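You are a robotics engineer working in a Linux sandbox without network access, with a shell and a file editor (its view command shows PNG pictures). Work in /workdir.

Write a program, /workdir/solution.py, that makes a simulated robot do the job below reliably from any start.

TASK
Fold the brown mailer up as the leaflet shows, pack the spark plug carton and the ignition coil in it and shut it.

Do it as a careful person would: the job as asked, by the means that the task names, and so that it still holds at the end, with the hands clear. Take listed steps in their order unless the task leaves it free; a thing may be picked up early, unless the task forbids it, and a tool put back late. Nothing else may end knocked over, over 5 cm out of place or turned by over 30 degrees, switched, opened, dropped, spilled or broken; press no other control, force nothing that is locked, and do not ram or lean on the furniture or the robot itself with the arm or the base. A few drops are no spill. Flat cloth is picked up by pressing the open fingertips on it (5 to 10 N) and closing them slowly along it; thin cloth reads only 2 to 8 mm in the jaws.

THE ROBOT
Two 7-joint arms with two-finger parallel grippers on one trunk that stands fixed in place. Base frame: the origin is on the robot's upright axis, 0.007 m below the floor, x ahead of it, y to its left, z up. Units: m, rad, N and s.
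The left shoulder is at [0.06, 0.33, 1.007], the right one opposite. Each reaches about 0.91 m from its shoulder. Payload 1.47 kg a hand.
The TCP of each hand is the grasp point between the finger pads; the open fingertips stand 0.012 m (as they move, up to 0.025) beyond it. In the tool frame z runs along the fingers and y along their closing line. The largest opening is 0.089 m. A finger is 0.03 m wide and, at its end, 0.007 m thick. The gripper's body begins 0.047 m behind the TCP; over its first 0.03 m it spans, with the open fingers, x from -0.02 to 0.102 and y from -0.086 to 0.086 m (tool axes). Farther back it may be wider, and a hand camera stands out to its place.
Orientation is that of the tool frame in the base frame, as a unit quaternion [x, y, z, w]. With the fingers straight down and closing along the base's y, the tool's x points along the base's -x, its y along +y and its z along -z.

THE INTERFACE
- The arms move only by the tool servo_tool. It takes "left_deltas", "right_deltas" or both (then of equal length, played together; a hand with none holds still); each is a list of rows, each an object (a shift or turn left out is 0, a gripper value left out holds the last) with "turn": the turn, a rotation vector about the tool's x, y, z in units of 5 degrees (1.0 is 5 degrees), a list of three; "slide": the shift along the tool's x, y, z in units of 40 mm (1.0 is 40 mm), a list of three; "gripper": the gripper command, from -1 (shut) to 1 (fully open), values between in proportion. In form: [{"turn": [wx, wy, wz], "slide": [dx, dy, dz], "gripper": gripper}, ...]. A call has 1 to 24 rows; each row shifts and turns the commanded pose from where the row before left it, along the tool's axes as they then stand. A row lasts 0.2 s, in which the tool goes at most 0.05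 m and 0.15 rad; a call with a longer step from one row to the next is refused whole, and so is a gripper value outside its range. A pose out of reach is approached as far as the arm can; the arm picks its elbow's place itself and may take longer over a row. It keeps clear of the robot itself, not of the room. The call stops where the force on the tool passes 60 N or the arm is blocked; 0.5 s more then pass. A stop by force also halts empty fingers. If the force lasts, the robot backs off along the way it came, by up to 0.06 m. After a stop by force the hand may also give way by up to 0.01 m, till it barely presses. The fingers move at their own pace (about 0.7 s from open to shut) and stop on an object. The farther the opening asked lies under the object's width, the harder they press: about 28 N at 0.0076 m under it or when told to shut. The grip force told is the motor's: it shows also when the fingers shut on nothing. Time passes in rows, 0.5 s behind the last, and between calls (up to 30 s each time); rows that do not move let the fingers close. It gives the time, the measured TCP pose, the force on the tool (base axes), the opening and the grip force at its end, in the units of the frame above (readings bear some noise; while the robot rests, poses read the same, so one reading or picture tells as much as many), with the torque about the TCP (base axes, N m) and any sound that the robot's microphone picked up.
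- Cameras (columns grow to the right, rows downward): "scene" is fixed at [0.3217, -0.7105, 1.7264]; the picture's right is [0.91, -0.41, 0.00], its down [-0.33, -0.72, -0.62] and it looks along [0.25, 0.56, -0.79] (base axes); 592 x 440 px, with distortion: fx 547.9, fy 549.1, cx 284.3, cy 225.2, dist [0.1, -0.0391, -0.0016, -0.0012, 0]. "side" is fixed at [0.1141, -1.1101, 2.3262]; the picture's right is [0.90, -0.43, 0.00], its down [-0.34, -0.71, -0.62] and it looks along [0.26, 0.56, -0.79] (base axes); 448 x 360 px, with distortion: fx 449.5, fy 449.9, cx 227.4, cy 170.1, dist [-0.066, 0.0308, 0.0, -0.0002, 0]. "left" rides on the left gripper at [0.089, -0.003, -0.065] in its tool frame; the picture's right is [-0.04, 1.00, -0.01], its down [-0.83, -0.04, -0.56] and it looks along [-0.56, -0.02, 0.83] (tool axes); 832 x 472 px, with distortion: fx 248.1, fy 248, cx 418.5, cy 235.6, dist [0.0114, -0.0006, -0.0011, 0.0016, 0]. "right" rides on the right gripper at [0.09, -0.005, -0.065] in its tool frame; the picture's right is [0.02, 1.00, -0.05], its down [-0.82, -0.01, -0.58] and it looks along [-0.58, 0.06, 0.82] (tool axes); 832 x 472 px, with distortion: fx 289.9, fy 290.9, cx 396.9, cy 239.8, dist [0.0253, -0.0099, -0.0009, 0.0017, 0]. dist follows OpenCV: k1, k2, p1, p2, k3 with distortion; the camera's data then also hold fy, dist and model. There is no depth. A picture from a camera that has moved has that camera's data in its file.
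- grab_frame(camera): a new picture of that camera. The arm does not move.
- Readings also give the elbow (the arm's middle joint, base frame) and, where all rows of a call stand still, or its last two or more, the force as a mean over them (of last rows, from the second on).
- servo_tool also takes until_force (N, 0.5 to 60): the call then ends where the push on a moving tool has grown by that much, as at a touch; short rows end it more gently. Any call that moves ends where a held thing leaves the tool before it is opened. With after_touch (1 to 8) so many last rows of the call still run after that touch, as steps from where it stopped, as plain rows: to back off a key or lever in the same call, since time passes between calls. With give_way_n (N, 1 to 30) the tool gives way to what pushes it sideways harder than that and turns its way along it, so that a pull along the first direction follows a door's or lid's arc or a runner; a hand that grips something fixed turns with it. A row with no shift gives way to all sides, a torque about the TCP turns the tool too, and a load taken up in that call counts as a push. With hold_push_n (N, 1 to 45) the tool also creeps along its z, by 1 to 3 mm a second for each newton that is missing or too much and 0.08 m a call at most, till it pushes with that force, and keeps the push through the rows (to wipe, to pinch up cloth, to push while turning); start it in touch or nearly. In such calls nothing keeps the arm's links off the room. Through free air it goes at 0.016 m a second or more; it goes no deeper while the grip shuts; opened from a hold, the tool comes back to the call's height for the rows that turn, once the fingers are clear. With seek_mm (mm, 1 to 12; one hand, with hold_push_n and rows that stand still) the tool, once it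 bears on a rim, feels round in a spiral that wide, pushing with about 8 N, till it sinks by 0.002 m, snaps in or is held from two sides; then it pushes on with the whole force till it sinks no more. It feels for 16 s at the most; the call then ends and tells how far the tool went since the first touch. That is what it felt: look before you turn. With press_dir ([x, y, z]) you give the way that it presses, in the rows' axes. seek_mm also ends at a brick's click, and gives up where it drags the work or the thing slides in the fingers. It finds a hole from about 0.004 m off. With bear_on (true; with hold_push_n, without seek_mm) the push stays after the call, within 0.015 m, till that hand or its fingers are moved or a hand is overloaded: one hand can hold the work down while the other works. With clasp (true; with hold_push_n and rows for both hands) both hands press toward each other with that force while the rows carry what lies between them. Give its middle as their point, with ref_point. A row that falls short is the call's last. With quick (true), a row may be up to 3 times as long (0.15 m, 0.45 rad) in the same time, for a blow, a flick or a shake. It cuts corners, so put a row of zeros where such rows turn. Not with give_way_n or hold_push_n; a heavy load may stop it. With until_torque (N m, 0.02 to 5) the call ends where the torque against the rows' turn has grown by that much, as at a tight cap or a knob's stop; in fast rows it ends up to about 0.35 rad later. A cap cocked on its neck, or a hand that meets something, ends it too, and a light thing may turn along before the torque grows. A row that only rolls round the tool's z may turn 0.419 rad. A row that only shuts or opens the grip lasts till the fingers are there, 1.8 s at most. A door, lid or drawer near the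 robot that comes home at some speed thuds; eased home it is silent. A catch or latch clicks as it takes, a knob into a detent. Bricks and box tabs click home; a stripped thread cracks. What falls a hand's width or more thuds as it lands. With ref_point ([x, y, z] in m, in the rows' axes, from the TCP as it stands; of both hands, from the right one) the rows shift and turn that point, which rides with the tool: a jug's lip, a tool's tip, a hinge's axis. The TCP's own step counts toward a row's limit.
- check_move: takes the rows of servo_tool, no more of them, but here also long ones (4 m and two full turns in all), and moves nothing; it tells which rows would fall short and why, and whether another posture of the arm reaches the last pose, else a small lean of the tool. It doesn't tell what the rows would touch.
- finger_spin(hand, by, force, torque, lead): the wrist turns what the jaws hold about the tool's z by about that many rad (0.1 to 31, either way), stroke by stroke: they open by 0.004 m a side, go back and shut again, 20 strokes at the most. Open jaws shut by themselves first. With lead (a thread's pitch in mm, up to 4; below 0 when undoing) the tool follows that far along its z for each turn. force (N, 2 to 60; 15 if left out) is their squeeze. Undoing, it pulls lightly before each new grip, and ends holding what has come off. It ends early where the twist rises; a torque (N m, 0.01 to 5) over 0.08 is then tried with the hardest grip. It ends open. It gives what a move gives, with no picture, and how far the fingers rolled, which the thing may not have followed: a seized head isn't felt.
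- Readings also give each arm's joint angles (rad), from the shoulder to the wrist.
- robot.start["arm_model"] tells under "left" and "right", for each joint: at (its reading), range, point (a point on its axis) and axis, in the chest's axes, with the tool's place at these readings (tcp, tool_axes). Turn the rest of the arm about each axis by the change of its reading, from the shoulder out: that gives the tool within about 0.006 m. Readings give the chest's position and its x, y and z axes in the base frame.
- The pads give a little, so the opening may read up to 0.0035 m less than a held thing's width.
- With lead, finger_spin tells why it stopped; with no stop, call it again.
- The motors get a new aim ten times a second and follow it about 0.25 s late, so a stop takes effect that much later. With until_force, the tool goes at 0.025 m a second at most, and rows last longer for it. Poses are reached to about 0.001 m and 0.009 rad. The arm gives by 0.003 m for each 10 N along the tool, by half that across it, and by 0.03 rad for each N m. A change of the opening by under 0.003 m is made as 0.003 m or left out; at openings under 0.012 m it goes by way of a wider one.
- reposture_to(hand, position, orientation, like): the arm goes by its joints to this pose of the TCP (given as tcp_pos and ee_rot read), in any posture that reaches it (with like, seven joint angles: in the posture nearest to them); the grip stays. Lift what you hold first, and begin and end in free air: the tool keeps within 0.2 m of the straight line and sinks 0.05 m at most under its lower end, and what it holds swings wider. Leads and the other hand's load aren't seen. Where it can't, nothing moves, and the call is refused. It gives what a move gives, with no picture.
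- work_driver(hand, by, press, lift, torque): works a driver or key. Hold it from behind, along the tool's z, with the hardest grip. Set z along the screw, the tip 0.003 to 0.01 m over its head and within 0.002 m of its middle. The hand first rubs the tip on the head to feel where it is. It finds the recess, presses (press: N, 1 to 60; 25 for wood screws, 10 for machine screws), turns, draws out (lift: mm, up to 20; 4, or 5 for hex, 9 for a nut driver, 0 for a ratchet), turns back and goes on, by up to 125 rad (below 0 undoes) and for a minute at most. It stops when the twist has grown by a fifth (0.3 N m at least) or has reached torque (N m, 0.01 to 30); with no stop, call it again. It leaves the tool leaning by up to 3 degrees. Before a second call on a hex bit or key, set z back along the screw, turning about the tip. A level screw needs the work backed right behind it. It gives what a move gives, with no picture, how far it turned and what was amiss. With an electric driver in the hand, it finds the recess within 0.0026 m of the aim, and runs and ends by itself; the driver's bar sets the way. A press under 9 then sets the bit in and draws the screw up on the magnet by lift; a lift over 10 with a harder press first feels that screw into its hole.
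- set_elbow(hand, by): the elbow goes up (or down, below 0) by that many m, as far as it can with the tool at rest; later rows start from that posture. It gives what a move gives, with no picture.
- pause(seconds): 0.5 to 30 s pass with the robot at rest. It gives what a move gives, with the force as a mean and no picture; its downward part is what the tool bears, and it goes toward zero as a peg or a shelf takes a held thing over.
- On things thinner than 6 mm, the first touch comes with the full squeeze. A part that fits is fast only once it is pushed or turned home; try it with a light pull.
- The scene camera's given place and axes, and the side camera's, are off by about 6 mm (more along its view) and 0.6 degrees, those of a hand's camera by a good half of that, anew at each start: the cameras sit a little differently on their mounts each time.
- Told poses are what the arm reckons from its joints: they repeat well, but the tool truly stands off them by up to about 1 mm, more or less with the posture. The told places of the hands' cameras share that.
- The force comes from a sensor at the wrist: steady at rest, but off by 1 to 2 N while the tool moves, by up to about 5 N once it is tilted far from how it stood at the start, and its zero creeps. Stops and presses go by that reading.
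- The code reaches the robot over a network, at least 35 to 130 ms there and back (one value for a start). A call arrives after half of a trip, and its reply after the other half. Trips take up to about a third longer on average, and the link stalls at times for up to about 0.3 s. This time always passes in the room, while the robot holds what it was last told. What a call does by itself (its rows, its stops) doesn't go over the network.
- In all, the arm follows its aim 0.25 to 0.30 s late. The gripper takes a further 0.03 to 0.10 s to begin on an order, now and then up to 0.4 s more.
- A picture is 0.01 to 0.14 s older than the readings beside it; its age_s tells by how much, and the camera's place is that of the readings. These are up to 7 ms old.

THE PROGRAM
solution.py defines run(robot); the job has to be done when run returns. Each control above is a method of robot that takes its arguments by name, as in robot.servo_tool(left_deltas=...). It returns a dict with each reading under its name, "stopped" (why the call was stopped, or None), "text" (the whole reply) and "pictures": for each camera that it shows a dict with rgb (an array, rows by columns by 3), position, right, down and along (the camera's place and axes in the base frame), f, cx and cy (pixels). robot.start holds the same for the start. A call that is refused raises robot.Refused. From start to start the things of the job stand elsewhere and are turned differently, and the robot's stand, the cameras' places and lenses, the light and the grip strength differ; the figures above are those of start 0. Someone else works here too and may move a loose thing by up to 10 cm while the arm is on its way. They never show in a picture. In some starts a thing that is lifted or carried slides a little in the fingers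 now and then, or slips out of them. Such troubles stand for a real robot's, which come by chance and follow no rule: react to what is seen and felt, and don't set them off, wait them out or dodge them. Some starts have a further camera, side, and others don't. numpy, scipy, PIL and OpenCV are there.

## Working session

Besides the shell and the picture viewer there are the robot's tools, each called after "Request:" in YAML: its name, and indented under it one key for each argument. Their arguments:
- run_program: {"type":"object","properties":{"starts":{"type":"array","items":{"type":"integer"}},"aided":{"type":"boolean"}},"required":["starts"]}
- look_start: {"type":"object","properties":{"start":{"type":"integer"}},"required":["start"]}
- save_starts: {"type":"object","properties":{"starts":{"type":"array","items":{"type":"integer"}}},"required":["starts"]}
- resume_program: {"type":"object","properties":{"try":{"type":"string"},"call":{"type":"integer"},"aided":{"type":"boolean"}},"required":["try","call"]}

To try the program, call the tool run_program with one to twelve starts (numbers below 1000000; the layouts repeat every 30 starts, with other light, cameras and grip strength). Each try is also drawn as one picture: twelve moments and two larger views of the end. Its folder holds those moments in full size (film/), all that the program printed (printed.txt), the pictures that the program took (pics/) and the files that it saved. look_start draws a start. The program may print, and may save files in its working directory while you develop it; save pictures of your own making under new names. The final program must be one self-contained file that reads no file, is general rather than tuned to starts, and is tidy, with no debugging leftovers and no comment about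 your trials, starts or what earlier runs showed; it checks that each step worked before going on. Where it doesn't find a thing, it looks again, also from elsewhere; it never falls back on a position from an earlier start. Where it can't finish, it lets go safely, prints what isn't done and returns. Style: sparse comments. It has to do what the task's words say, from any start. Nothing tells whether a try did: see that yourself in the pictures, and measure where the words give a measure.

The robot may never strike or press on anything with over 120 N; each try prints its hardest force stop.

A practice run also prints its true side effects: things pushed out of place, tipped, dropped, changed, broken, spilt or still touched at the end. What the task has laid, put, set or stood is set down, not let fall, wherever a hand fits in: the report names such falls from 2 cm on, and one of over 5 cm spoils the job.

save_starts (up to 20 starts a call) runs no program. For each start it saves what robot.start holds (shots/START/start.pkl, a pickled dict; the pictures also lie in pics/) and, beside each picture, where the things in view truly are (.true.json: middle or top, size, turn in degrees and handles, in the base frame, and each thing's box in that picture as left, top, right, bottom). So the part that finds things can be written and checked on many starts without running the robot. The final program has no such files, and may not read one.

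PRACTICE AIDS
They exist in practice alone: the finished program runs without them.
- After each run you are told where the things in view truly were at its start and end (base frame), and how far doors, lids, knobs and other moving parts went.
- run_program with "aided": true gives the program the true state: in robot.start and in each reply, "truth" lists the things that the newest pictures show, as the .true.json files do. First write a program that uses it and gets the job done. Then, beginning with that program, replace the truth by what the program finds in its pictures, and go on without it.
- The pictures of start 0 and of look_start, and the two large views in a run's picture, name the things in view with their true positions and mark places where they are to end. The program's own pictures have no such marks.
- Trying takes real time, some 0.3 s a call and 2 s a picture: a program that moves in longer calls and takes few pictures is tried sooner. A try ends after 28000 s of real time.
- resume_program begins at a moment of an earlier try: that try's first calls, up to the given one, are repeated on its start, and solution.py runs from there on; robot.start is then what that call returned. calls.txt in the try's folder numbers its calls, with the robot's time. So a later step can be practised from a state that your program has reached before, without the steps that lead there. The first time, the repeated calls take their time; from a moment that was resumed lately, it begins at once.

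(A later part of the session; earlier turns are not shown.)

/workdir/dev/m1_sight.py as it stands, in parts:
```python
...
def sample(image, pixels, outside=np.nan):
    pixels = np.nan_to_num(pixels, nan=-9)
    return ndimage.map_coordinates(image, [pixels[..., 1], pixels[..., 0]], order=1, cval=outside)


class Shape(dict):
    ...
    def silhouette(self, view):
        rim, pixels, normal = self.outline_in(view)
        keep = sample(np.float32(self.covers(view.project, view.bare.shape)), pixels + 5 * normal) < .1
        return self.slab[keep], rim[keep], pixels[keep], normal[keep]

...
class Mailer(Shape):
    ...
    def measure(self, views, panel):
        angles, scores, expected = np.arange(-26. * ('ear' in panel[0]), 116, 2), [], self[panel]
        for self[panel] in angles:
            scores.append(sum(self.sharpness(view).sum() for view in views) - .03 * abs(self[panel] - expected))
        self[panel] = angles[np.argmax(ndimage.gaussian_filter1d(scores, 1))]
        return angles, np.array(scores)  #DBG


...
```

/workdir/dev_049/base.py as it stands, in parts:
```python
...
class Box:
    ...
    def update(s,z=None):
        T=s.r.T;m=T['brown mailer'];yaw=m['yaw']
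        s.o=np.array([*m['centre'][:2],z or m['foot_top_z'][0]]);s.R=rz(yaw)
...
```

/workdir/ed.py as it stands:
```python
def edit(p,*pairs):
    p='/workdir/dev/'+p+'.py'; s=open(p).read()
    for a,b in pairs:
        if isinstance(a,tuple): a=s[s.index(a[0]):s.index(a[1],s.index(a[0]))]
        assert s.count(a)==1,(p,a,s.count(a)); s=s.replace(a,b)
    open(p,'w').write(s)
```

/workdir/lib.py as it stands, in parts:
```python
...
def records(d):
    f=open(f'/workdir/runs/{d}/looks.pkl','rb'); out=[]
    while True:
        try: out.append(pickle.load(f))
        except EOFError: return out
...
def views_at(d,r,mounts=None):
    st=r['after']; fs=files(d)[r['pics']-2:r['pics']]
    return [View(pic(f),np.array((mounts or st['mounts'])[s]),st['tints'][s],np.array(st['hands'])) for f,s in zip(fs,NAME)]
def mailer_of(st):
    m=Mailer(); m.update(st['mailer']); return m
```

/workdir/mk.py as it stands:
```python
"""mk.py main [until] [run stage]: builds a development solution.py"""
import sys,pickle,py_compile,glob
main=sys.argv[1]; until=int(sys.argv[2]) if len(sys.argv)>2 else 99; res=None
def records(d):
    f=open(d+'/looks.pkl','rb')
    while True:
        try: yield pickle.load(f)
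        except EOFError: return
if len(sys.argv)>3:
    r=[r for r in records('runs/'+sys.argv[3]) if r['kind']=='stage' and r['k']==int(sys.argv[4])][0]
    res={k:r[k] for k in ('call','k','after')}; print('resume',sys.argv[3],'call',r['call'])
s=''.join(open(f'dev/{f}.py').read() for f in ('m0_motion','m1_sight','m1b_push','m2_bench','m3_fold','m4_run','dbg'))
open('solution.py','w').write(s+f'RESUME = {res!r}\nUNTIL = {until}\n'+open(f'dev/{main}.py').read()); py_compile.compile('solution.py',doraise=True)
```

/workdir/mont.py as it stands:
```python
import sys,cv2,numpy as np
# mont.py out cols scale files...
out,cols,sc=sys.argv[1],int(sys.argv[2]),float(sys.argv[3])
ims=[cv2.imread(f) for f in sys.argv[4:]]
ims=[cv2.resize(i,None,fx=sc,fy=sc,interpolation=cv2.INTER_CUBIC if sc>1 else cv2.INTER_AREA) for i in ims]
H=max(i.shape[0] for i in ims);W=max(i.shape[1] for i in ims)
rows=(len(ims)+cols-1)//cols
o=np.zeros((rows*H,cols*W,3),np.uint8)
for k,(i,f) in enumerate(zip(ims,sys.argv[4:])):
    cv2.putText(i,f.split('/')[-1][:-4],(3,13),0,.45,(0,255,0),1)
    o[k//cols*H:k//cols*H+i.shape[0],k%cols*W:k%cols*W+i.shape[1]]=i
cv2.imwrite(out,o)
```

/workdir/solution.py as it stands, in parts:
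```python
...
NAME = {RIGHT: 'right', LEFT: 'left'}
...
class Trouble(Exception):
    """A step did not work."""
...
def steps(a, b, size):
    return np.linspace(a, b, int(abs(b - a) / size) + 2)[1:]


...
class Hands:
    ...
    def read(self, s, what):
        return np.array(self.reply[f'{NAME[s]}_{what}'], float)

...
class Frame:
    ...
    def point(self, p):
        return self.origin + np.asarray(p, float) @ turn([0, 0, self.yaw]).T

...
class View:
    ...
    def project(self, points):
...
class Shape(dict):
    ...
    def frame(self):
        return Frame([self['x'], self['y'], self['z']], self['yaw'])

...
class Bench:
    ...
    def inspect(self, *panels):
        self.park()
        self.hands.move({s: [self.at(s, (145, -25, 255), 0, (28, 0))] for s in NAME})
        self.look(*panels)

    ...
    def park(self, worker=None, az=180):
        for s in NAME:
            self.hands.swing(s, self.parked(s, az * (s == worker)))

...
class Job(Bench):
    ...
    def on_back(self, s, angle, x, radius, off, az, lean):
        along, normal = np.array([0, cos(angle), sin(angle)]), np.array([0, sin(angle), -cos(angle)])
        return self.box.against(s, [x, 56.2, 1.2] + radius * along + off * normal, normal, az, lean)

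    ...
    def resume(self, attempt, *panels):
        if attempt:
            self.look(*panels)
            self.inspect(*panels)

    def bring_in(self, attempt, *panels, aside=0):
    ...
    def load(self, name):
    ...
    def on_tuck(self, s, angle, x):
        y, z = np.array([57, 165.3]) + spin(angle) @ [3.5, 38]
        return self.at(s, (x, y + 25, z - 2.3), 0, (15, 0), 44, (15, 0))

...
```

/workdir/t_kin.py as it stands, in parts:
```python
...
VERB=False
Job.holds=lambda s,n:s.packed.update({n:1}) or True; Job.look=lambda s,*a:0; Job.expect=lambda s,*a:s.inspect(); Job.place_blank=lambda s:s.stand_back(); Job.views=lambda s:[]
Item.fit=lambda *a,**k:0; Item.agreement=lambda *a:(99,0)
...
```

Request:
resume_program:
  try: "051_start58"
  call: 177
  aided: true

```text
start 58: the program ran to its end; ended at 282 s after 24 calls; force stops 0; side effects: rt box lid is still touched; rt box left inner is still touched; picture: runs/052_start58/film.png
truly, at the start (base frame, m): brown mailer middle [0.425, -0.021, 0.748], turned -170.0 degrees; spark plug carton middle [0.392, -0.326, 0.76], turned 21.0 degrees; brown mailer inside top [0.425, -0.025, 0.75], turned -170.0 degrees; ignition coil middle [0.605, 0.235, 0.757], turned 46.0 degrees; brown mailer left front ear middle [0.52, 0.079, 0.748], turned to -0.0 degrees (shut 90.0, open 0.0); brown mailer front wall middle [0.41, 0.061, 0.748], turned to 0.0 degrees (shut 90.0, open 0.0); brown mailer right lid wing middle [0.356, -0.203, 0.748], turned to 0.0 degrees (shut 90.0, open 0.0); brown mailer tuck flap middle [0.468, -0.262, 0.748], turned to -0.0 degrees (shut 90.0, open 0.0); brown mailer lid middle [0.454, -0.184, 0.748], turned to -0.0 degrees (shut 90.0, open 0.0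); brown mailer left wall top middle [0.569, 0.005, 0.748], turned to 0.0 degrees (shut 90.0, open 0.0); brown mailer left outer wall middle [0.54, 0.0, 0.748], turned to -0.0 degrees (shut 90.0, open 0.0); brown mailer left inner wall middle [0.599, 0.01, 0.748], turned to 0.0 degrees (shut 90.0, open 0.0); brown mailer right back ear middle [0.33, -0.122, 0.748], turned to 0.0 degrees (shut 90.0, open 0.0); brown mailer back wall middle [0.44, -0.103, 0.748], turned to -0.0 degrees (shut 90.0, open 0.0); brown mailer left lid wing middle [0.553, -0.168, 0.748], turned to 0.0 degrees (shut 90.0, open 0.0); brown mailer right front ear middle [0.301, 0.04, 0.748], turned to -0.0 degrees (shut 90.0, open 0.0)
truly, at the end (base frame, m): brown mailer middle [0.321, 0.002, 0.748], turned -89.0 degrees; spark plug carton middle [0.359, -0.355, 0.76], turned 15.0 degrees; brown mailer inside top [0.325, 0.002, 0.75], turned -89.0 degrees; ignition coil middle [0.605, 0.235, 0.757], turned 46.0 degrees; brown mailer left inner wall middle [0.316, 0.179, 0.748], turned to 0.2 degrees (shut 90.0, open 0.0); brown mailer left wall top middle [0.317, 0.149, 0.748], turned to -0.2 degrees (shut 90.0, open 0.0); brown mailer back wall middle [0.357, 0.003, 0.767], turned to 136.2 degrees (shut 90.0, open 0.0); brown mailer left outer wall middle [0.318, 0.119, 0.748], turned to 0.0 degrees (shut 90.0, open 0.0); brown mailer lid middle [0.293, 0.002, 0.819], turned to 7.0 degrees (shut 90.0, open 0.0); brown mailer left back ear middle [0.356, 0.115, 0.767], turned to -1.0 degrees (shut 90.0, open 0.0); brown mailer right lid wing middle [0.295, -0.098, 0.82], turned to 0.0 degrees (shut 90.0, open 0.0); brown mailer right back ear middle [0.361, -0.108, 0.766], turned to -0.7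 degrees (shut 90.0, open 0.0); brown mailer left front ear middle [0.253, 0.111, 0.774], turned to -19.4 degrees (shut 90.0, open 0.0); brown mailer left lid wing middle [0.29, 0.101, 0.82], turned to 0.1 degrees (shut 90.0, open 0.0); brown mailer front wall middle [0.264, 0.001, 0.775], turned to 89.1 degrees (shut 90.0, open 0.0); brown mailer right outer wall middle [0.323, -0.115, 0.748], turned to 0.0 degrees (shut 90.0, open 0.0)
truly, parts that move: brown mailer left front ear turns from 90 (shut) to 0 (open) degrees: -0 at the start, -39.4 to -0 on the way, -19.4 at the end; brown mailer front wall turns from 90 (shut) to 0 (open) degrees: 0 at the start, -0.1 to 150.7 on the way, 89.1 at the end; brown mailer right lid wing turns from 90 (shut) to 0 (open) degrees: 0 at the start, 0 to 0 on the way, 0 at the end; brown mailer tuck flap turns from 90 (shut) to 0 (open) degrees: -0 at the start, -0 to 1.4 on the way, 1.2 at the end; brown mailer lid turns from 90 (shut) to 0 (open) degrees: -0 at the start, -0.1 to 13.2 on the way, 7 at the end; brown mailer left wall top turns from 90 (shut) to 0 (open) degrees: 0 at the start, -0.2 to 1.9 on the way, -0.2 at the end; brown mailer left outer wall turns from 90 (shut) to 0 (open) degrees: -0 at the start, -0 to 4.5 on the way, 0 at the end; brown mailer left inner wall turns from 90 (shut) to 0 (open) degrees: 0 at the start, 0 to 0.7 on the way, 0.2 at the end
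```

```bash
cd /workdir && cat runs/052_start58/log.txt | cut -c1-120; cut -c1-150 runs/052_start58/trace.txt; sed -n '178,179p' runs/051_start58/calls.txt | cut -c1-300
```

```text
   t0.25 179 off [-1.0, 0.8, 6.6] 0.4 4 fw=89 l=12 lbe=-6 lfe=-20 low=4 rfe=-20
   t0.50 181 off [-1.0, 3.8, -0.4] 1.4  lbe=-1 low=-0
   t0.75 183 off [-1.0, 3.8, -0.4] 1.4  
   t1.00 185 off [-1.0, 3.8, -0.4] 1.4  
   t0.25 187 off [-1.0, 3.8, -0.4] 0.4  
   t0.50 189 off [-1.0, 3.8, -0.4] 0.4  bw=130 l=10
   t0.75 191 off [-1.0, 3.8, -0.4] 0.4  
   t1.00 193 off [-1.0, 3.8, -0.4] 0.4  
   t0.25 195 off [-1.0, 3.8, -0.4] 0.4  
   t0.50 197 off [-1.0, 3.8, -0.4] 0.4  bw=133
   t0.75 199 off [-1.0, 3.8, -0.4] 0.4  l=8
   t1.00 201 off [-1.0, 3.8, -0.4] 0.4  bw=136
178 268.3 r tip 57.7 -22.2 162.9 | err 1.7 1.0 4.7 -1 0 -0 | F 8.1 -3.1 7.3 | w 0.0 | q 0.5 -0.6 0.0 2.9 1.1 0.8 -1.8 | el -0.39  
180 270.0 r tip 53.4 -28.6 145.7 | err -0.6 0.7 1.7 -0 0 -0 | F -0.2 0.3 0.5 | w 0.0 | q 0.5 -0.6 0.1 2.9 1.1 0.7 -1.8 | el -0.38  
182 270.9 r tip 51.1 -35.3 130.9 | err -0.9 0.3 1.3 -1 -0 -0 | F 0.4 0.3 0.6 | w 0.0 | q 0.5 -0.5 0.1 2.9 1.1 0.7 -1.8 | el -0.38  
184 271.8 r tip 49.3 -41.2 116.7 | err -0.7 0.5 1.3 -0 0 0 | F 0.3 0.1 0.5 | w 0.0 | q 0.5 -0.5 0.2 2.9 1.1 0.6 -1.7 | el -0.37  
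186 273.4 r tip 46.7 -32.7 107.9 | err -0.8 0.4 1.5 -0 0 -0 | F 0.5 -0.1 0.7 | w 0.0 | q 0.4 -0.4 0.3 2.8 0.9 0.6 -1.2 | el -0.35  
188 274.9 r tip 45.0 -24.4 98.4 | err -0.0 -0.0 1.0 -1 -0 -0 | F 0.4 -0.0 0.7 | w 0.0 | q 0.3 -0.3 0.5 2.7 0.8 0.7 -0.6 | el -0.32  
190 276.4 r tip 41.9 -15.7 89.4 | err -0.6 -0.1 1.0 -1 0 -0 | F 0.2 -0.0 0.5 | w 0.0 | q 0.2 -0.2 0.6 2.6 0.6 0.7 -0.0 | el -0.31  
192 277.9 r tip 39.5 -6.6 80.2 | err -0.5 0.4 0.7 -0 0 -0 | F 0.0 0.3 0.2 | w 0.0 | q 0.1 -0.1 0.7 2.5 0.3 0.8 0.6 | el -0.30  
194 278.8 r tip 39.0 2.6 70.4 | err -1.0 -0.1 0.8 -0 1 -0 | F 0.1 -0.2 0.7 | w 0.0 | q 0.1 -0.0 0.7 2.5 0.2 0.7 0.6 | el -0.29  
196 279.7 r tip 39.4 13.0 60.9 | err -0.6 0.7 1.0 -0 0 -0 | F 0.0 0.0 0.7 | w 0.0 | q 0.1 0.0 0.7 2.5 0.1 0.7 0.7 | el -0.29  
198 280.6 r tip 39.7 22.0 51.1 | err -0.3 -0.0 1.0 -0 0 -0 | F 0.5 0.4 0.8 | w 0.0 | q 0.1 0.1 0.7 2.4 0.0 0.7 0.7 | el -0.29  
200 281.5 r tip 39.7 32.0 41.8 | err -0.3 0.3 1.4 -0 0 -0 | F -1.0 0.6 1.2 | w 0.0 | q 0.1 0.1 0.7 2.4 -0.0 0.7 0.8 | el -0.29  
178 271.4 s servo_tool
179 272.7 s servo_tool
```

```bash
cd /workdir
cat > t_lid.py <<'E'
from lib import *
for d in sorted(os.listdir('runs')):
    if d[:3] not in sys.argv[1:]: continue
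    R=[r for r in records(d) if r['kind']=='look' and 'lid' in r.get('panels',())]
    for r in R[:1]:
        try: V=views_at(d,r)
        except Exception as e: print(d,e); continue
        out=[]
        for tuck in (88,165):
            m=mailer_of(r['after']); m.update(lid=91,tuck=tuck); a,s=m.measure(V,'lid'); s=ndimage.gaussian_filter1d(s,1)
            out.append('%d: %d (%.0f vs <80 %.0f@%d)'%(tuck,m['lid'],s[a>=84].max(),s[a<80].max(),a[s[a<80].argmax()]))
        m=mailer_of(r['after']); m.update(lid=90,tuck=88); ex=[]
        for v in V:
            _,_,p,n=m.silhouette(v); b=sample(v.bare,p+6*n); ex.append('%d/%d'%((b<.5).sum(),np.isfinite(b).sum()))
        print(d,round(r['truth']['lid']['now']) if r['truth'] else '',out,ex)
E
python3 t_lid.py 050 051
```

```text
050_start30 69 ['88: 92 (464 vs <80 160@78)', '165: 92 (458 vs <80 190@78)'] ['1/356', '1/425']
050_start31 50 ['88: 56 (103 vs <80 216@56)', '165: 56 (78 vs <80 190@56)'] ['111/425', '188/416']
050_start34 74 ['88: 92 (460 vs <80 141@78)', '165: 92 (455 vs <80 191@78)'] ['0/332', '1/330']
050_start40 71 ['88: 92 (475 vs <80 182@78)', '165: 92 (472 vs <80 224@78)'] ['1/461', '0/443']
050_start51 69 ['88: 88 (507 vs <80 281@78)', '165: 88 (500 vs <80 318@78)'] ['2/441', '2/374']
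050_start52 67 ['88: 90 (431 vs <80 146@78)', '165: 90 (426 vs <80 173@78)'] ['2/341', '16/383']
050_start58 69 ['88: 94 (476 vs <80 141@78)', '165: 92 (472 vs <80 208@78)'] ['3/459', '2/391']
051_start31 71 ['88: 96 (395 vs <80 82@78)', '165: 96 (388 vs <80 102@78)'] ['2/354', '2/343']
051_start43 91 ['88: 92 (445 vs <80 99@78)', '165: 92 (439 vs <80 159@78)'] ['16/432', '49/364']
051_start62 91 ['88: 90 (433 vs <80 105@78)', '165: 90 (427 vs <80 190@78)'] ['28/464', '7/432']
051_start63 70 ['88: 96 (474 vs <80 143@78)', '165: 94 (470 vs <80 190@78)'] ['3/378', '9/410']
051_start65 69 ['88: 92 (458 vs <80 133@78)', '165: 92 (453 vs <80 183@78)'] ['1/352', '17/352']
051_start74 55 ['88: 90 (229 vs <80 222@58)', '165: 58 (250 vs <80 299@58)'] ['138/384', '127/398']
051_start76 70 ['88: 92 (488 vs <80 176@78)', '165: 92 (483 vs <80 212@78)'] ['2/352', '22/373']
051_start80 69 ['88: 94 (442 vs <80 116@78)', '165: 94 (435 vs <80 137@78)'] ['4/353', '1/350']
```

```bash
cd /workdir && cp -r dev dev_051 && python3 - <<'E'
from ed import edit
edit('m3_fold',
(('    def expect(self, low, high, *panels):','    def nearer_hand'),
'''    GOOD = {'front': (76, 110), 'back': (76, 110), 'front ear': (66, 110), 'back ear': (66, 110),
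            'outer': (84, 100), 'tuck': (28, 75), 'wing': (80, 115)}

    def stands(self, *panels):
        limits = [self.GOOD.get(panel) or self.GOOD[panel[0]] for panel in panels]
        return all(low <= self.mailer[panel] <= high for panel, (low, high) in zip(panels, limits))

    def expect(self, *panels):
        self.inspect(*panels)
        if not self.stands(*panels):
            raise Trouble('the fold stands at ' + ' and '.join(f'{self.mailer[panel]:.0f}' for panel in panels) + ' degrees')

'''),
("        self.expect(14, 60, 'back')\n","        self.inspect('back')\n        if self.mailer['back'] < 14:\n            raise Trouble('the lid has sprung back flat')\n"),
("        self.resume(attempt, 'front')\n","        self.resume(attempt, 'front')\n        if self.stands('front'):\n            return\n"),
("self.expect(76, 110, 'front')","self.expect('front')"),
("        self.resume(attempt, 'back')\n        self.park(s)\n","        self.resume(attempt, 'back', 'lid')\n        if self.stands('back'):\n            return\n        self.park(s)\n"),
("self.expect(76, 110, 'back')","self.expect('back')"),
("if self.mailer[ear] < 66:","if not self.stands(ear):"),
("self.expect(66, 110, *ears.values())","self.expect(*ears.values())"),
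("self.expect(84, 100, ('outer', s))","self.expect(('outer', s))"),
("        self.bring_in(attempt, 'tuck')\n","        self.bring_in(attempt, 'tuck')\n        if self.stands('tuck'):\n            return\n"),
("self.expect(28, 75, 'tuck')","self.expect('tuck')"),
("        self.bring_in(attempt, ('wing', s))\n","        self.bring_in(attempt, ('wing', s))\n        if self.stands(('wing', s)):\n            return\n"),
("self.expect(80, 115, ('wing', s))","self.expect(('wing', s))"),
(("        risen = np.interp(angle, (22, 70), (0, 1))","    def fold_back"),
'''        x, lean = np.interp(angle, (22, 70, 98, 120), (68, 58, 58, 42)), np.interp(angle, (22, 70), (-14, 0))
        return self.on_back(s, angle, x + out, 185 + out / 5, 12, 180, (48, lean))

'''),
("self.on_back(s, 135, 50, 150, 2, 180, (35, 0))","self.on_back(s, 135, 42, 150, 2, 180, (35, 0))"),
("over(55, 55, 230), self.on_tuck(s, 35, 62))","over(55, 100, 240), self.on_tuck(s, -20, 62))"),
("for a in steps(35, 80, 15)], self.astride","for a in steps(-20, 80, 15)], self.astride"),
("    def shut_lid(self, attempt):\n        hands = self.hands\n        self.bring_in(attempt, 'lid')\n",
'''    def is_shut(self):
        """Just over a shut lid, each camera sees the table beyond the mailer's far end."""
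        over = lambda s: self.box.point([(-80 * s, y, 75) for y in range(-30, 51, 4)])
        return np.nanmean([sample(view.bare, view.project(over(s))) for s, view in zip(NAME, self.seen)]) > .85

    def shut_lid(self, attempt):
        hands = self.hands
        self.resume(attempt, 'lid')
        if self.mailer['lid'] > 25:
            if self.is_shut():
                return
            raise Trouble('the lid stands ajar')
        self.bring_in(0)
'''),
("        self.expect(85, 115, 'lid')\n","        self.inspect('lid')\n        if not self.is_shut():\n            raise Trouble('the lid does not stay shut')\n"),
)
E
cat > t_lid.py <<'E'
from lib import *
for d in sorted(os.listdir('runs')):
    if d[:3] not in sys.argv[1:]: continue
    R=[r for r in records(d) if r['kind']=='look' and 'lid' in r.get('panels',())]
    for r in R[:1]:
        V=views_at(d,r); box=mailer_of(r['after']).frame()
        over = lambda s: box.point([(-80 * s, y, 75) for y in range(-30, 51, 4)])
        print(d,[round(float(np.nanmean(sample(view.bare, view.project(over(s))))),2) for s, view in zip(NAME, V)],end='; ')
E
python3 t_lid.py 050 051
cat > final.py <<'E'
"""builds the clean solution.py"""
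import py_compile
s=''.join(open(f'/workdir/dev/{f}.py').read() for f in ('m0_motion','m1_sight','m1b_push','m2_bench','m3_fold','m4_run'))
s=''.join(l for l in s.splitlines(True) if '#DBG' not in l)
open('/workdir/solution.py','w').write(s); py_compile.compile('/workdir/solution.py',doraise=True); print(len(s.splitlines()),'lines')
E
python3 t_kin.py 23 28 7 2>&1 | cut -c1-400; python3 - <<'E'
import pickle
L=pickle.load(open('/workdir/layouts.pkl','rb'))
print({k:(v['centre'],v['yaw']) for k,v in L[23]['T'].items() if 'yaw' in v})
E
python3 mont.py /tmp/m.png 2 1 shots/23/pics/*scene.png shots/23/pics/*side.png shots/23/pics/*left.png shots/23/pics/*right.png 2>&1 | tail -1; ls shots/23 shots/23/pics
```

```text
050_start30 [1.0, 1.0]; 050_start31 [0.14, 0.17]; 050_start34 [1.0, 1.0]; 050_start40 [1.0, 1.0]; 050_start51 [1.0, 1.0]; 050_start52 [1.0, 1.0]; 050_start58 [1.0, 1.0]; 051_start31 [1.0, 1.0]; 051_start43 [1.0, 1.0]; 051_start62 [1.0, 1.0]; 051_start63 [1.0, 1.0]; 051_start65 [1.0, 1.0]; 051_start74 [0.22, 0.23]; 051_start76 [1.0, 1.0]; 051_start80 [1.0, 1.0]; Traceback (most recent call last):
  File "/workdir/t_kin.py", line 77, in <module>
    run(int(a.split(':')[0]),verb=int(a.split(':')[1]) if ':' in a else None)
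    ~~~^^^^^^^^^^^^^^^^^^^^^^^^^^^^^^^^^^^^^^^^^^^^^^^^^^^^^^^^^^^^^^^^^^^^^^
  File "/workdir/t_kin.py", line 69, in run
    else: stage(0)
          ~~~~~^^^
  File "<string>", line 1380, in shut_lid
  File "<string>", line 1348, in is_shut
AttributeError: 'Job' object has no attribute 'seen'
shots/23:
pics
start.pkl

shots/23/pics:
000_left.json
000_left.png
000_left.true.json
000_right.json
000_right.png
000_right.true.json
000_scene.json
000_scene.png
000_scene.true.json
000_side.json
000_side.png
000_side.true.jsonTraceback (most recent call last):
  File "<stdin>", line 3, in <module>
KeyError: 'centre'
```

```bash
cd /workdir && sed -i 's/^Job.holds=/Job.is_shut=lambda s:True; Job.holds=/' t_kin.py && python3 t_kin.py 23 28 7 2 2>&1 | cut -c1-400; python3 - <<'E'
import pickle
L=pickle.load(open('/workdir/layouts.pkl','rb'))
print(L[23]['table'],{k:(v.get('centre'),v['yaw']) for k,v in L[23]['T'].items() if 'yaw' in v})
E
```

```text
23 t961 wr 1:872 3:910 4:853 5:999 6:900 7:842 8:872 9:991 10:961 11:979 13:876 | j7 1:3.05 3:3.05 4:3.05 5:3.05 6:3.05 7:3.05 8:3.05 9:3.05 10:3.05 11:3.05 13:3.05 | err 1:1356 2:2.48 3:6377 4:1698 5:2456 6:1380 7:1820 8:1356 9:3308 10:2409 11:1808 12:860 13:2958 | hh 1:26 4:47 5:19 7:47 10:47 11:47 12:19 | dq 1:6 3:6 4:6 5:6 6:6 7:6 8:6 9:6 10:6 11:6 12:3.37 13:6
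28 t613 
7 t601 
2 t624 
([402.32901181365037, 235.1597789467609, 744.8], -50.648250579833984, np.float64(1013.2437133789062), np.float64(715.2881469726562)) {'brown mailer': ([0.518, 0.278, 0.746], -56.0), 'spark plug carton': ([0.343, 0.642, 0.757], 69.0), 'brown mailer inside': (None, -56.0), 'ignition coil': ([0.841, 0.071, 0.755], 174.0)}
```

View /tmp/m.png

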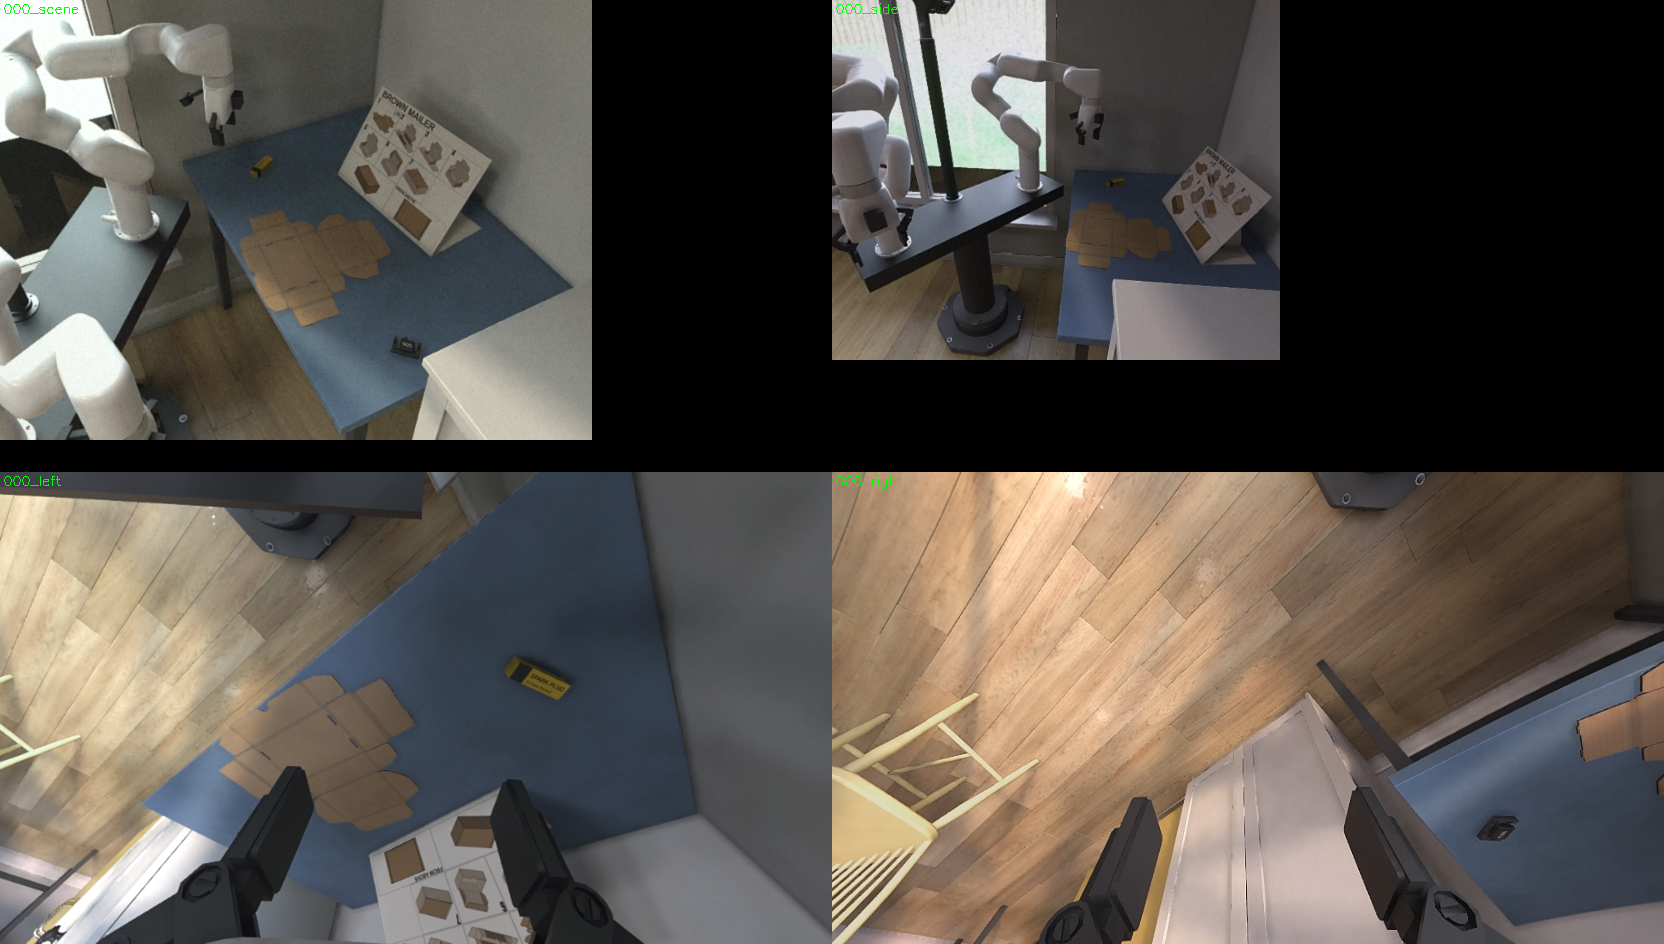

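```bash
cd /workdir && python3 mk.py x_all
```

```text
(no output)
```

Request:
run_program:
  starts: [96,98,99,101,102,105,107,108,109,114,115,118]
  aided: true

```text
start 96: the program ran to its end; ended at 805 s after 507 calls; force stops 0; side effects: none; picture: runs/053_start96/film.png
truly, at the start (base frame, m): brown mailer middle [0.593, 0.017, 0.743], turned -53.0 degrees; spark plug carton middle [0.602, 0.299, 0.754], turned -67.0 degrees; brown mailer inside top [0.596, 0.019, 0.744], turned -53.0 degrees; ignition coil middle [0.603, -0.271, 0.752], turned 178.0 degrees; brown mailer right front ear middle [0.595, -0.121, 0.743], turned to -0.0 degrees (shut 90.0, open 0.0); brown mailer left inner wall middle [0.486, 0.158, 0.743], turned to 0.0 degrees (shut 90.0, open 0.0); brown mailer front wall middle [0.527, -0.033, 0.743], turned to 0.0 degrees (shut 90.0, open 0.0); brown mailer left wall top middle [0.504, 0.134, 0.743], turned to 0.0 degrees (shut 90.0, open 0.0); brown mailer left outer wall middle [0.522, 0.11, 0.743], turned to -0.0 degrees (shut 90.0, open 0.0); brown mailer left front ear middle [0.46, 0.056, 0.743], turned to -0.0 degrees (shut 90.0, open 0.0); brown mailer left back ear middle [0.591, 0.155, 0.743], turned to 0.0 degrees (shut 90.0, open 0.0); brown mailer right outer wall middle [0.664, -0.076, 0.743], turned to -0.0 degrees (shut 90.0, open 0.0); brown mailer right wall top middle [0.682, -0.1, 0.743], turned to 0.0 degrees (shut 90.0, open 0.0); brown mailer right inner wall middle [0.7, -0.124, 0.743], turned to 0.0 degrees (shut 90.0, open 0.0); brown mailer left lid wing middle [0.666, 0.198, 0.743], turned to 0.0 degrees (shut 90.0, open 0.0); brown mailer right back ear middle [0.726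, -0.022, 0.743], turned to 0.0 degrees (shut 90.0, open 0.0)
truly, at the end (base frame, m): brown mailer middle [0.557, 0.012, 0.743], turned -85.0 degrees; spark plug carton middle [0.561, 0.042, 0.757], turned 6.0 degrees; brown mailer inside top [0.561, 0.012, 0.744], turned -85.0 degrees; ignition coil middle [0.566, -0.014, 0.755], turned 6.0 degrees; brown mailer right wall top middle [0.565, -0.075, 0.798], turned to 83.8 degrees (shut 90.0, open 0.0); brown mailer left wall top middle [0.549, 0.098, 0.798], turned to 83.6 degrees (shut 90.0, open 0.0); brown mailer right lid wing middle [0.564, -0.068, 0.775], turned to 90.0 degrees (shut 90.0, open 0.0); brown mailer left lid wing middle [0.549, 0.091, 0.775], turned to 90.8 degrees (shut 90.0, open 0.0); brown mailer right outer wall middle [0.565, -0.078, 0.771], turned to 89.5 degrees (shut 90.0, open 0.0); brown mailer left outer wall middle [0.549, 0.101, 0.771], turned to 89.5 degrees (shut 90.0, open 0.0); brown mailer right inner wall middle [0.565, -0.072, 0.771], turned to 95.4 degrees (shut 90.0, open 0.0); brown mailer right front ear middle [0.533, -0.078, 0.769], turned to 89.5 degrees (shut 90.0, open 0.0); brown mailer left inner wall middle [0.549, 0.095, 0.771], turned to 95.6 degrees (shut 90.0, open 0.0); brown mailer left front ear middle [0.517, 0.095, 0.769], turned to 89.5 degrees (shut 90.0, open 0.0); brown mailer right back ear middle [0.596, -0.072, 0.768], turned to 89.5 degrees (shut 90.0, open 0.0); brown mailer left back ear middle [0.58, 0.101, 0.768], turned to 89.5 degrees (shut 90.0, open 0.0)
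truly, parts that move: brown mailer right front ear turns from 90 (shut) to 0 (open) degrees: -0 at the start, -21.6 to 143.4 on the way, 89.5 at the end; brown mailer left inner wall turns from 90 (shut) to 0 (open) degrees: 0 at the start, 0 to 109.1 on the way, 95.6 at the end; brown mailer front wall turns from 90 (shut) to 0 (open) degrees: 0 at the start, 0 to 145.1 on the way, 89.2 at the end; brown mailer left wall top turns from 90 (shut) to 0 (open) degrees: 0 at the start, -0.3 to 94.3 on the way, 83.6 at the end; brown mailer left outer wall turns from 90 (shut) to 0 (open) degrees: -0 at the start, -0 to 90.6 on the way, 89.5 at the end; brown mailer left front ear turns from 90 (shut) to 0 (open) degrees: -0 at the start, -21.6 to 140.3 on the way, 89.5 at the end; brown mailer left back ear turns from 90 (shut) to 0 (open) degrees: 0 at the start, -30.1 to 140.1 on the way, 89.5 at the end; brown mailer right outer wall turns from 90 (shut) to 0 (open) degrees: -0 at the start, -0 to 90.5 on the way, 89.5 at the end
The mailer is folded, packed and shut.

start 98: the program ran to its end; ended at 788 s after 496 calls; force stops 0; side effects: none; picture: runs/053_start98/film.png
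truly, at the start (base frame, m): brown mailer middle [0.582, -0.1, 0.74], turned -33.0 degrees; spark plug carton middle [0.531, -0.436, 0.753], turned 13.0 degrees; brown mailer inside top [0.584, -0.097, 0.741], turned -33.0 degrees; ignition coil middle [0.541, 0.256, 0.749], turned -146.0 degrees; brown mailer front wall middle [0.537, -0.169, 0.74], turned to 0.0 degrees (shut 90.0, open 0.0); brown mailer left front ear middle [0.444, -0.108, 0.74], turned to -0.0 degrees (shut 90.0, open 0.0); brown mailer right front ear middle [0.63, -0.23, 0.74], turned to -0.0 degrees (shut 90.0, open 0.0); brown mailer left outer wall middle [0.484, -0.036, 0.74], turned to -0.0 degrees (shut 90.0, open 0.0); brown mailer left wall top middle [0.459, -0.019, 0.74], turned to -0.0 degrees (shut 90.0, open 0.0); brown mailer left inner wall middle [0.434, -0.003, 0.74], turned to -0.0 degrees (shut 90.0, open 0.0); brown mailer right outer wall middle [0.68, -0.164, 0.74], turned to -0.0 degrees (shut 90.0, open 0.0); brown mailer right wall top middle [0.705, -0.181, 0.74], turned to 0.0 degrees (shut 90.0, open 0.0); brown mailer left back ear middle [0.534, 0.03, 0.74], turned to 0.0 degrees (shut 90.0, open 0.0); brown mailer right inner wall middle [0.73, -0.197, 0.74], turned to 0.0 degrees (shut 90.0, open 0.0); brown mailer back wall middle [0.628, -0.03, 0.74], turned to -0.0 degrees (shut 90.0, open 0.0); brown mailer left lid wing middle [0.59, 0.095, 0.74], turned to 0.0 degrees (shut 90.0, open 0.0)
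truly, at the end (base frame, m): brown mailer middle [0.552, -0.079, 0.74], turned -96.0 degrees; spark plug carton middle [0.553, -0.111, 0.755], turned 174.0 degrees; brown mailer inside top [0.556, -0.08, 0.741], turned -96.0 degrees; ignition coil middle [0.567, -0.056, 0.752], turned -7.0 degrees; brown mailer right lid wing middle [0.598, -0.185, 0.851], turned to 0.0 degrees (shut 90.0, open 0.0); brown mailer left lid wing middle [0.619, 0.014, 0.851], turned to 0.6 degrees (shut 90.0, open 0.0); brown mailer right wall top middle [0.543, -0.166, 0.795], turned to 83.3 degrees (shut 90.0, open 0.0); brown mailer right outer wall middle [0.543, -0.169, 0.767], turned to 89.5 degrees (shut 90.0, open 0.0); brown mailer right inner wall middle [0.543, -0.162, 0.768], turned to 95.9 degrees (shut 90.0, open 0.0); brown mailer right front ear middle [0.512, -0.162, 0.765], turned to 89.5 degrees (shut 90.0, open 0.0); brown mailer right back ear middle [0.575, -0.169, 0.766], turned to 89.5 degrees (shut 90.0, open 0.0); brown mailer left wall top middle [0.562, 0.007, 0.795], turned to 82.8 degrees (shut 90.0, open 0.0); brown mailer tuck flap middle [0.593, -0.084, 0.921], turned to 42.8 degrees (shut 90.0, open 0.0); brown mailer left outer wall middle [0.562, 0.01, 0.767], turned to 89.5 degrees (shut 90.0, open 0.0); brown mailer left inner wall middle [0.561, 0.004, 0.768], turned to 96.4 degrees (shut 90.0, open 0.0); brown mailer left back ear middle [0.593, 0.004, 0.766], turned to 89.5 degrees (shut 90.0, open 0.0)
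truly, parts that move: brown mailer front wall turns from 90 (shut) to 0 (open) degrees: 0 at the start, -1.3 to 148.7 on the way, 90.1 at the end; brown mailer left front ear turns from 90 (shut) to 0 (open) degrees: -0 at the start, -30.2 to 141 on the way, 89.5 at the end; brown mailer right front ear turns from 90 (shut) to 0 (open) degrees: -0 at the start, -30.2 to 142 on the way, 89.5 at the end; brown mailer left outer wall turns from 90 (shut) to 0 (open) degrees: -0 at the start, -0 to 90.5 on the way, 89.5 at the end; brown mailer left wall top turns from 90 (shut) to 0 (open) degrees: -0 at the start, -0.3 to 93.9 on the way, 82.8 at the end; brown mailer left inner wall turns from 90 (shut) to 0 (open) degrees: -0 at the start, -0 to 109.3 on the way, 96.4 at the end; brown mailer right outer wall turns from 90 (shut) to 0 (open) degrees: -0 at the start, -0 to 90.5 on the way, 89.5 at the end; brown mailer right wall top turns from 90 (shut) to 0 (open) degrees: 0 at the start, -0.2 to 101.1 on the way, 83.3 at the end
fold the right wing: the mailer is not seen where it should be
fold the right wing: the mailer is not seen where it should be
fold the right wing: the mailer is not seen where it should be
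fold the right wing: the mailer is not seen where it should be
fold the right wing: the mailer is not seen where it should be
Not done: fold the right wing, fold the left wing, shut the lid

start 99: the program ran to its end; ended at 785 s after 460 calls; force stops 0; side effects: none; picture: runs/053_start99/film.png
truly, at the start (base frame, m): brown mailer middle [0.536, 0.007, 0.751], turned -115.0 degrees; spark plug carton middle [0.518, 0.395, 0.764], turned 115.0 degrees; brown mailer inside top [0.54, 0.006, 0.752], turned -115.0 degrees; ignition coil middle [0.554, -0.251, 0.761], turned -119.0 degrees; brown mailer right wall top middle [0.473, -0.125, 0.751], turned to 0.0 degrees (shut 90.0, open 0.0); brown mailer right inner wall middle [0.46, -0.152, 0.751], turned to 0.0 degrees (shut 90.0, open 0.0); brown mailer right outer wall middle [0.486, -0.098, 0.751], turned to -0.0 degrees (shut 90.0, open 0.0); brown mailer right front ear middle [0.414, -0.058, 0.751], turned to -0.0 degrees (shut 90.0, open 0.0); brown mailer right back ear middle [0.563, -0.128, 0.751], turned to 0.0 degrees (shut 90.0, open 0.0); brown mailer front wall middle [0.461, 0.043, 0.751], turned to 0.0 degrees (shut 90.0, open 0.0); brown mailer back wall middle [0.612, -0.029, 0.751], turned to -0.0 degrees (shut 90.0, open 0.0); brown mailer right lid wing middle [0.644, -0.155, 0.751], turned to 0.0 degrees (shut 90.0, open 0.0); brown mailer left front ear middle [0.51, 0.143, 0.751], turned to -0.0 degrees (shut 90.0, open 0.0); brown mailer lid middle [0.686, -0.064, 0.751], turned to -0.0 degrees (shut 90.0, open 0.0); brown mailer left outer wall middle [0.587, 0.113, 0.751], turned to -0.0 degrees (shut 90.0, open 0.0); brown mailer left wall top middle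 [0.6, 0.14, 0.751], turned to 0.0 degrees (shut 90.0, open 0.0)
truly, at the end (base frame, m): brown mailer middle [0.547, 0.046, 0.751], turned -86.0 degrees; spark plug carton middle [0.551, 0.079, 0.766], turned -177.0 degrees; brown mailer inside top [0.551, 0.046, 0.752], turned -86.0 degrees; ignition coil middle [0.546, 0.024, 0.764], turned -1.0 degrees; brown mailer left wall top middle [0.541, 0.132, 0.806], turned to 83.8 degrees (shut 90.0, open 0.0); brown mailer right wall top middle [0.554, -0.041, 0.806], turned to 84.1 degrees (shut 90.0, open 0.0); brown mailer left lid wing middle [0.541, 0.125, 0.783], turned to 89.3 degrees (shut 90.0, open 0.0); brown mailer right lid wing middle [0.552, -0.033, 0.783], turned to 92.5 degrees (shut 90.0, open 0.0); brown mailer left outer wall middle [0.54, 0.135, 0.778], turned to 89.5 degrees (shut 90.0, open 0.0); brown mailer right outer wall middle [0.554, -0.044, 0.778], turned to 89.5 degrees (shut 90.0, open 0.0); brown mailer left inner wall middle [0.541, 0.129, 0.779], turned to 95.4 degrees (shut 90.0, open 0.0); brown mailer right inner wall middle [0.553, -0.038, 0.779], turned to 95.1 degrees (shut 90.0, open 0.0); brown mailer right front ear middle [0.522, -0.043, 0.777], turned to 89.5 degrees (shut 90.0, open 0.0); brown mailer left front ear middle [0.509, 0.13, 0.777], turned to 89.5 degrees (shut 90.0, open 0.0); brown mailer left back ear middle [0.572, 0.135, 0.776], turned to 89.5 degrees (shut 90.0, open 0.0); brown mailer right back ear middle [0.585, -0.039, 0.776], turned to 89.5 degrees (shut 90.0, open 0.0)
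truly, parts that move: brown mailer right wall top turns from 90 (shut) to 0 (open) degrees: 0 at the start, -0.2 to 101.1 on the way, 84.1 at the end; brown mailer right inner wall turns from 90 (shut) to 0 (open) degrees: 0 at the start, 0 to 108.1 on the way, 95.1 at the end; brown mailer right outer wall turns from 90 (shut) to 0 (open) degrees: -0 at the start, -0 to 90.5 on the way, 89.5 at the end; brown mailer right front ear turns from 90 (shut) to 0 (open) degrees: -0 at the start, -27.5 to 141.1 on the way, 89.5 at the end; brown mailer right back ear turns from 90 (shut) to 0 (open) degrees: 0 at the start, -30.6 to 139.4 on the way, 89.5 at the end; brown mailer front wall turns from 90 (shut) to 0 (open) degrees: 0 at the start, 0 to 147.2 on the way, 89.2 at the end; brown mailer back wall turns from 90 (shut) to 0 (open) degrees: -0 at the start, -0 to 150.8 on the way, 91.2 at the end; brown mailer right lid wing turns from 90 (shut) to 0 (open) degrees: 0 at the start, 0 to 157.3 on the way, 92.5 at the end
The mailer is folded, packed and shut.

start 101: the program ran to its end; ended at 838 s after 524 calls; force stops 0; side effects: none; picture: runs/053_start101/film.png
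truly, at the start (base frame, m): brown mailer middle [0.613, -0.083, 0.748], turned -50.0 degrees; spark plug carton middle [0.546, 0.182, 0.76], turned 0.0 degrees; brown mailer inside top [0.616, -0.081, 0.749], turned -50.0 degrees; ignition coil middle [0.489, -0.368, 0.757], turned 55.0 degrees; brown mailer left inner wall middle [0.499, 0.052, 0.748], turned to 0.0 degrees (shut 90.0, open 0.0); brown mailer front wall middle [0.55, -0.137, 0.748], turned to 0.0 degrees (shut 90.0, open 0.0); brown mailer left wall top middle [0.518, 0.029, 0.748], turned to 0.0 degrees (shut 90.0, open 0.0); brown mailer left front ear middle [0.479, -0.051, 0.748], turned to -0.0 degrees (shut 90.0, open 0.0); brown mailer left outer wall middle [0.538, 0.006, 0.748], turned to -0.0 degrees (shut 90.0, open 0.0); brown mailer right front ear middle [0.623, -0.221, 0.748], turned to -0.0 degrees (shut 90.0, open 0.0); brown mailer left back ear middle [0.604, 0.055, 0.748], turned to 0.0 degrees (shut 90.0, open 0.0); brown mailer right outer wall middle [0.689, -0.173, 0.748], turned to -0.0 degrees (shut 90.0, open 0.0); brown mailer right wall top middle [0.708, -0.195, 0.748], turned to 0.0 degrees (shut 90.0, open 0.0)
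truly, at the end (base frame, m): brown mailer middle [0.546, -0.092, 0.748], turned -93.0 degrees; spark plug carton middle [0.555, -0.064, 0.762], turned 177.0 degrees; brown mailer inside top [0.55, -0.092, 0.749], turned -93.0 degrees; ignition coil middle [0.55, -0.121, 0.759], turned 177.0 degrees; brown mailer left wall top middle [0.55, -0.005, 0.803], turned to 83.8 degrees (shut 90.0, open 0.0); brown mailer right wall top middle [0.542, -0.179, 0.803], turned to 84.3 degrees (shut 90.0, open 0.0); brown mailer left lid wing middle [0.549, -0.013, 0.78], turned to 91.4 degrees (shut 90.0, open 0.0); brown mailer right lid wing middle [0.542, -0.171, 0.78], turned to 91.4 degrees (shut 90.0, open 0.0); brown mailer left outer wall middle [0.55, -0.003, 0.775], turned to 89.5 degrees (shut 90.0, open 0.0); brown mailer right outer wall middle [0.542, -0.182, 0.775], turned to 89.5 degrees (shut 90.0, open 0.0); brown mailer left inner wall middle [0.55, -0.009, 0.776], turned to 95.4 degrees (shut 90.0, open 0.0); brown mailer left front ear middle [0.518, -0.004, 0.774], turned to 89.5 degrees (shut 90.0, open 0.0); brown mailer right inner wall middle [0.542, -0.176, 0.776], turned to 94.9 degrees (shut 90.0, open 0.0); brown mailer right front ear middle [0.51, -0.177, 0.774], turned to 89.5 degrees (shut 90.0, open 0.0); brown mailer left back ear middle [0.581, -0.007, 0.773], turned to 89.5 degrees (shut 90.0, open 0.0); brown mailer right back ear middle [0.573, -0.18, 0.773], turned to 89.5 degrees (shut 90.0, open 0.0)
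truly, parts that move: brown mailer left inner wall turns from 90 (shut) to 0 (open) degrees: 0 at the start, 0 to 108.9 on the way, 95.4 at the end; brown mailer front wall turns from 90 (shut) to 0 (open) degrees: 0 at the start, -0.5 to 149.3 on the way, 89.2 at the end; brown mailer left wall top turns from 90 (shut) to 0 (open) degrees: 0 at the start, -0.2 to 97.8 on the way, 83.8 at the end; brown mailer left front ear turns from 90 (shut) to 0 (open) degrees: -0 at the start, -32.9 to 141.4 on the way, 89.5 at the end; brown mailer left outer wall turns from 90 (shut) to 0 (open) degrees: -0 at the start, -0 to 90.5 on the way, 89.5 at the end; brown mailer right front ear turns from 90 (shut) to 0 (open) degrees: -0 at the start, -32.9 to 142.1 on the way, 89.5 at the end; brown mailer left back ear turns from 90 (shut) to 0 (open) degrees: 0 at the start, -41.6 to 138.8 on the way, 89.5 at the end; brown mailer right outer wall turns from 90 (shut) to 0 (open) degrees: -0 at the start, -0 to 90.4 on the way, 89.5 at the end
The mailer is folded, packed and shut.

start 102: the program ran to its end; ended at 774 s after 466 calls; force stops 0; side effects: none; picture: runs/053_start102/film.png
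truly, at the start (base frame, m): brown mailer middle [0.568, -0.137, 0.748], turned -71.0 degrees; spark plug carton middle [0.516, 0.196, 0.76], turned 141.0 degrees; brown mailer inside top [0.572, -0.135, 0.749], turned -71.0 degrees; ignition coil middle [0.675, -0.449, 0.757], turned 144.0 degrees; brown mailer left inner wall middle [0.512, 0.031, 0.748], turned to 0.0 degrees (shut 90.0, open 0.0); brown mailer left front ear middle [0.455, -0.057, 0.748], turned to -0.0 degrees (shut 90.0, open 0.0); brown mailer left wall top middle [0.521, 0.003, 0.748], turned to 0.0 degrees (shut 90.0, open 0.0); brown mailer left outer wall middle [0.531, -0.026, 0.748], turned to -0.0 degrees (shut 90.0, open 0.0); brown mailer left back ear middle [0.611, -0.005, 0.748], turned to 0.0 degrees (shut 90.0, open 0.0); brown mailer front wall middle [0.489, -0.163, 0.748], turned to 0.0 degrees (shut 90.0, open 0.0)
truly, at the end (base frame, m): brown mailer middle [0.554, -0.111, 0.748], turned -95.0 degrees; spark plug carton middle [0.561, -0.08, 0.763], turned -5.0 degrees; brown mailer inside top [0.558, -0.111, 0.749], turned -95.0 degrees; ignition coil middle [0.559, -0.139, 0.76], turned -5.0 degrees; brown mailer left wall top middle [0.562, -0.024, 0.803], turned to 83.7 degrees (shut 90.0, open 0.0); brown mailer right wall top middle [0.547, -0.197, 0.803], turned to 84.3 degrees (shut 90.0, open 0.0); brown mailer left lid wing middle [0.561, -0.032, 0.78], turned to 91.4 degrees (shut 90.0, open 0.0); brown mailer right lid wing middle [0.546, -0.191, 0.78], turned to 88.9 degrees (shut 90.0, open 0.0); brown mailer left outer wall middle [0.562, -0.021, 0.775], turned to 89.5 degrees (shut 90.0, open 0.0); brown mailer left inner wall middle [0.562, -0.028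, 0.776], turned to 95.5 degrees (shut 90.0, open 0.0); brown mailer left front ear middle [0.53, -0.021, 0.774], turned to 89.5 degrees (shut 90.0, open 0.0); brown mailer right outer wall middle [0.546, -0.2, 0.775], turned to 89.5 degrees (shut 90.0, open 0.0); brown mailer right inner wall middle [0.547, -0.194, 0.776], turned to 94.9 degrees (shut 90.0, open 0.0); brown mailer right front ear middle [0.515, -0.194, 0.774], turned to 89.5 degrees (shut 90.0, open 0.0); brown mailer left back ear middle [0.593, -0.027, 0.773], turned to 89.5 degrees (shut 90.0, open 0.0); brown mailer right back ear middle [0.577, -0.2, 0.773], turned to 89.5 degrees (shut 90.0, open 0.0)
truly, parts that move: brown mailer left inner wall turns from 90 (shut) to 0 (open) degrees: 0 at the start, 0 to 108.6 on the way, 95.5 at the end; brown mailer left front ear turns from 90 (shut) to 0 (open) degrees: -0 at the start, -19.7 to 140.2 on the way, 89.5 at the end; brown mailer left wall top turns from 90 (shut) to 0 (open) degrees: 0 at the start, -0.3 to 96.3 on the way, 83.7 at the end; brown mailer left outer wall turns from 90 (shut) to 0 (open) degrees: -0 at the start, -0 to 90.5 on the way, 89.5 at the end; brown mailer left back ear turns from 90 (shut) to 0 (open) degrees: 0 at the start, -28.6 to 138.8 on the way, 89.5 at the end; brown mailer front wall turns from 90 (shut) to 0 (open) degrees: 0 at the start, 0 to 144.4 on the way, 89.1 at the end; brown mailer back wall turns from 90 (shut) to 0 (open) degrees: -0 at the start, -0 to 150.3 on the way, 91.3 at the end; brown mailer right outer wall turns from 90 (shut) to 0 (open) degrees: -0 at the start, -0 to 90.4 on the way, 89.5 at the end
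The mailer is folded, packed and shut.

start 105: the program ran to its end; ended at 806 s after 487 calls; force stops 0; side effects: none; picture: runs/053_start105/film.png
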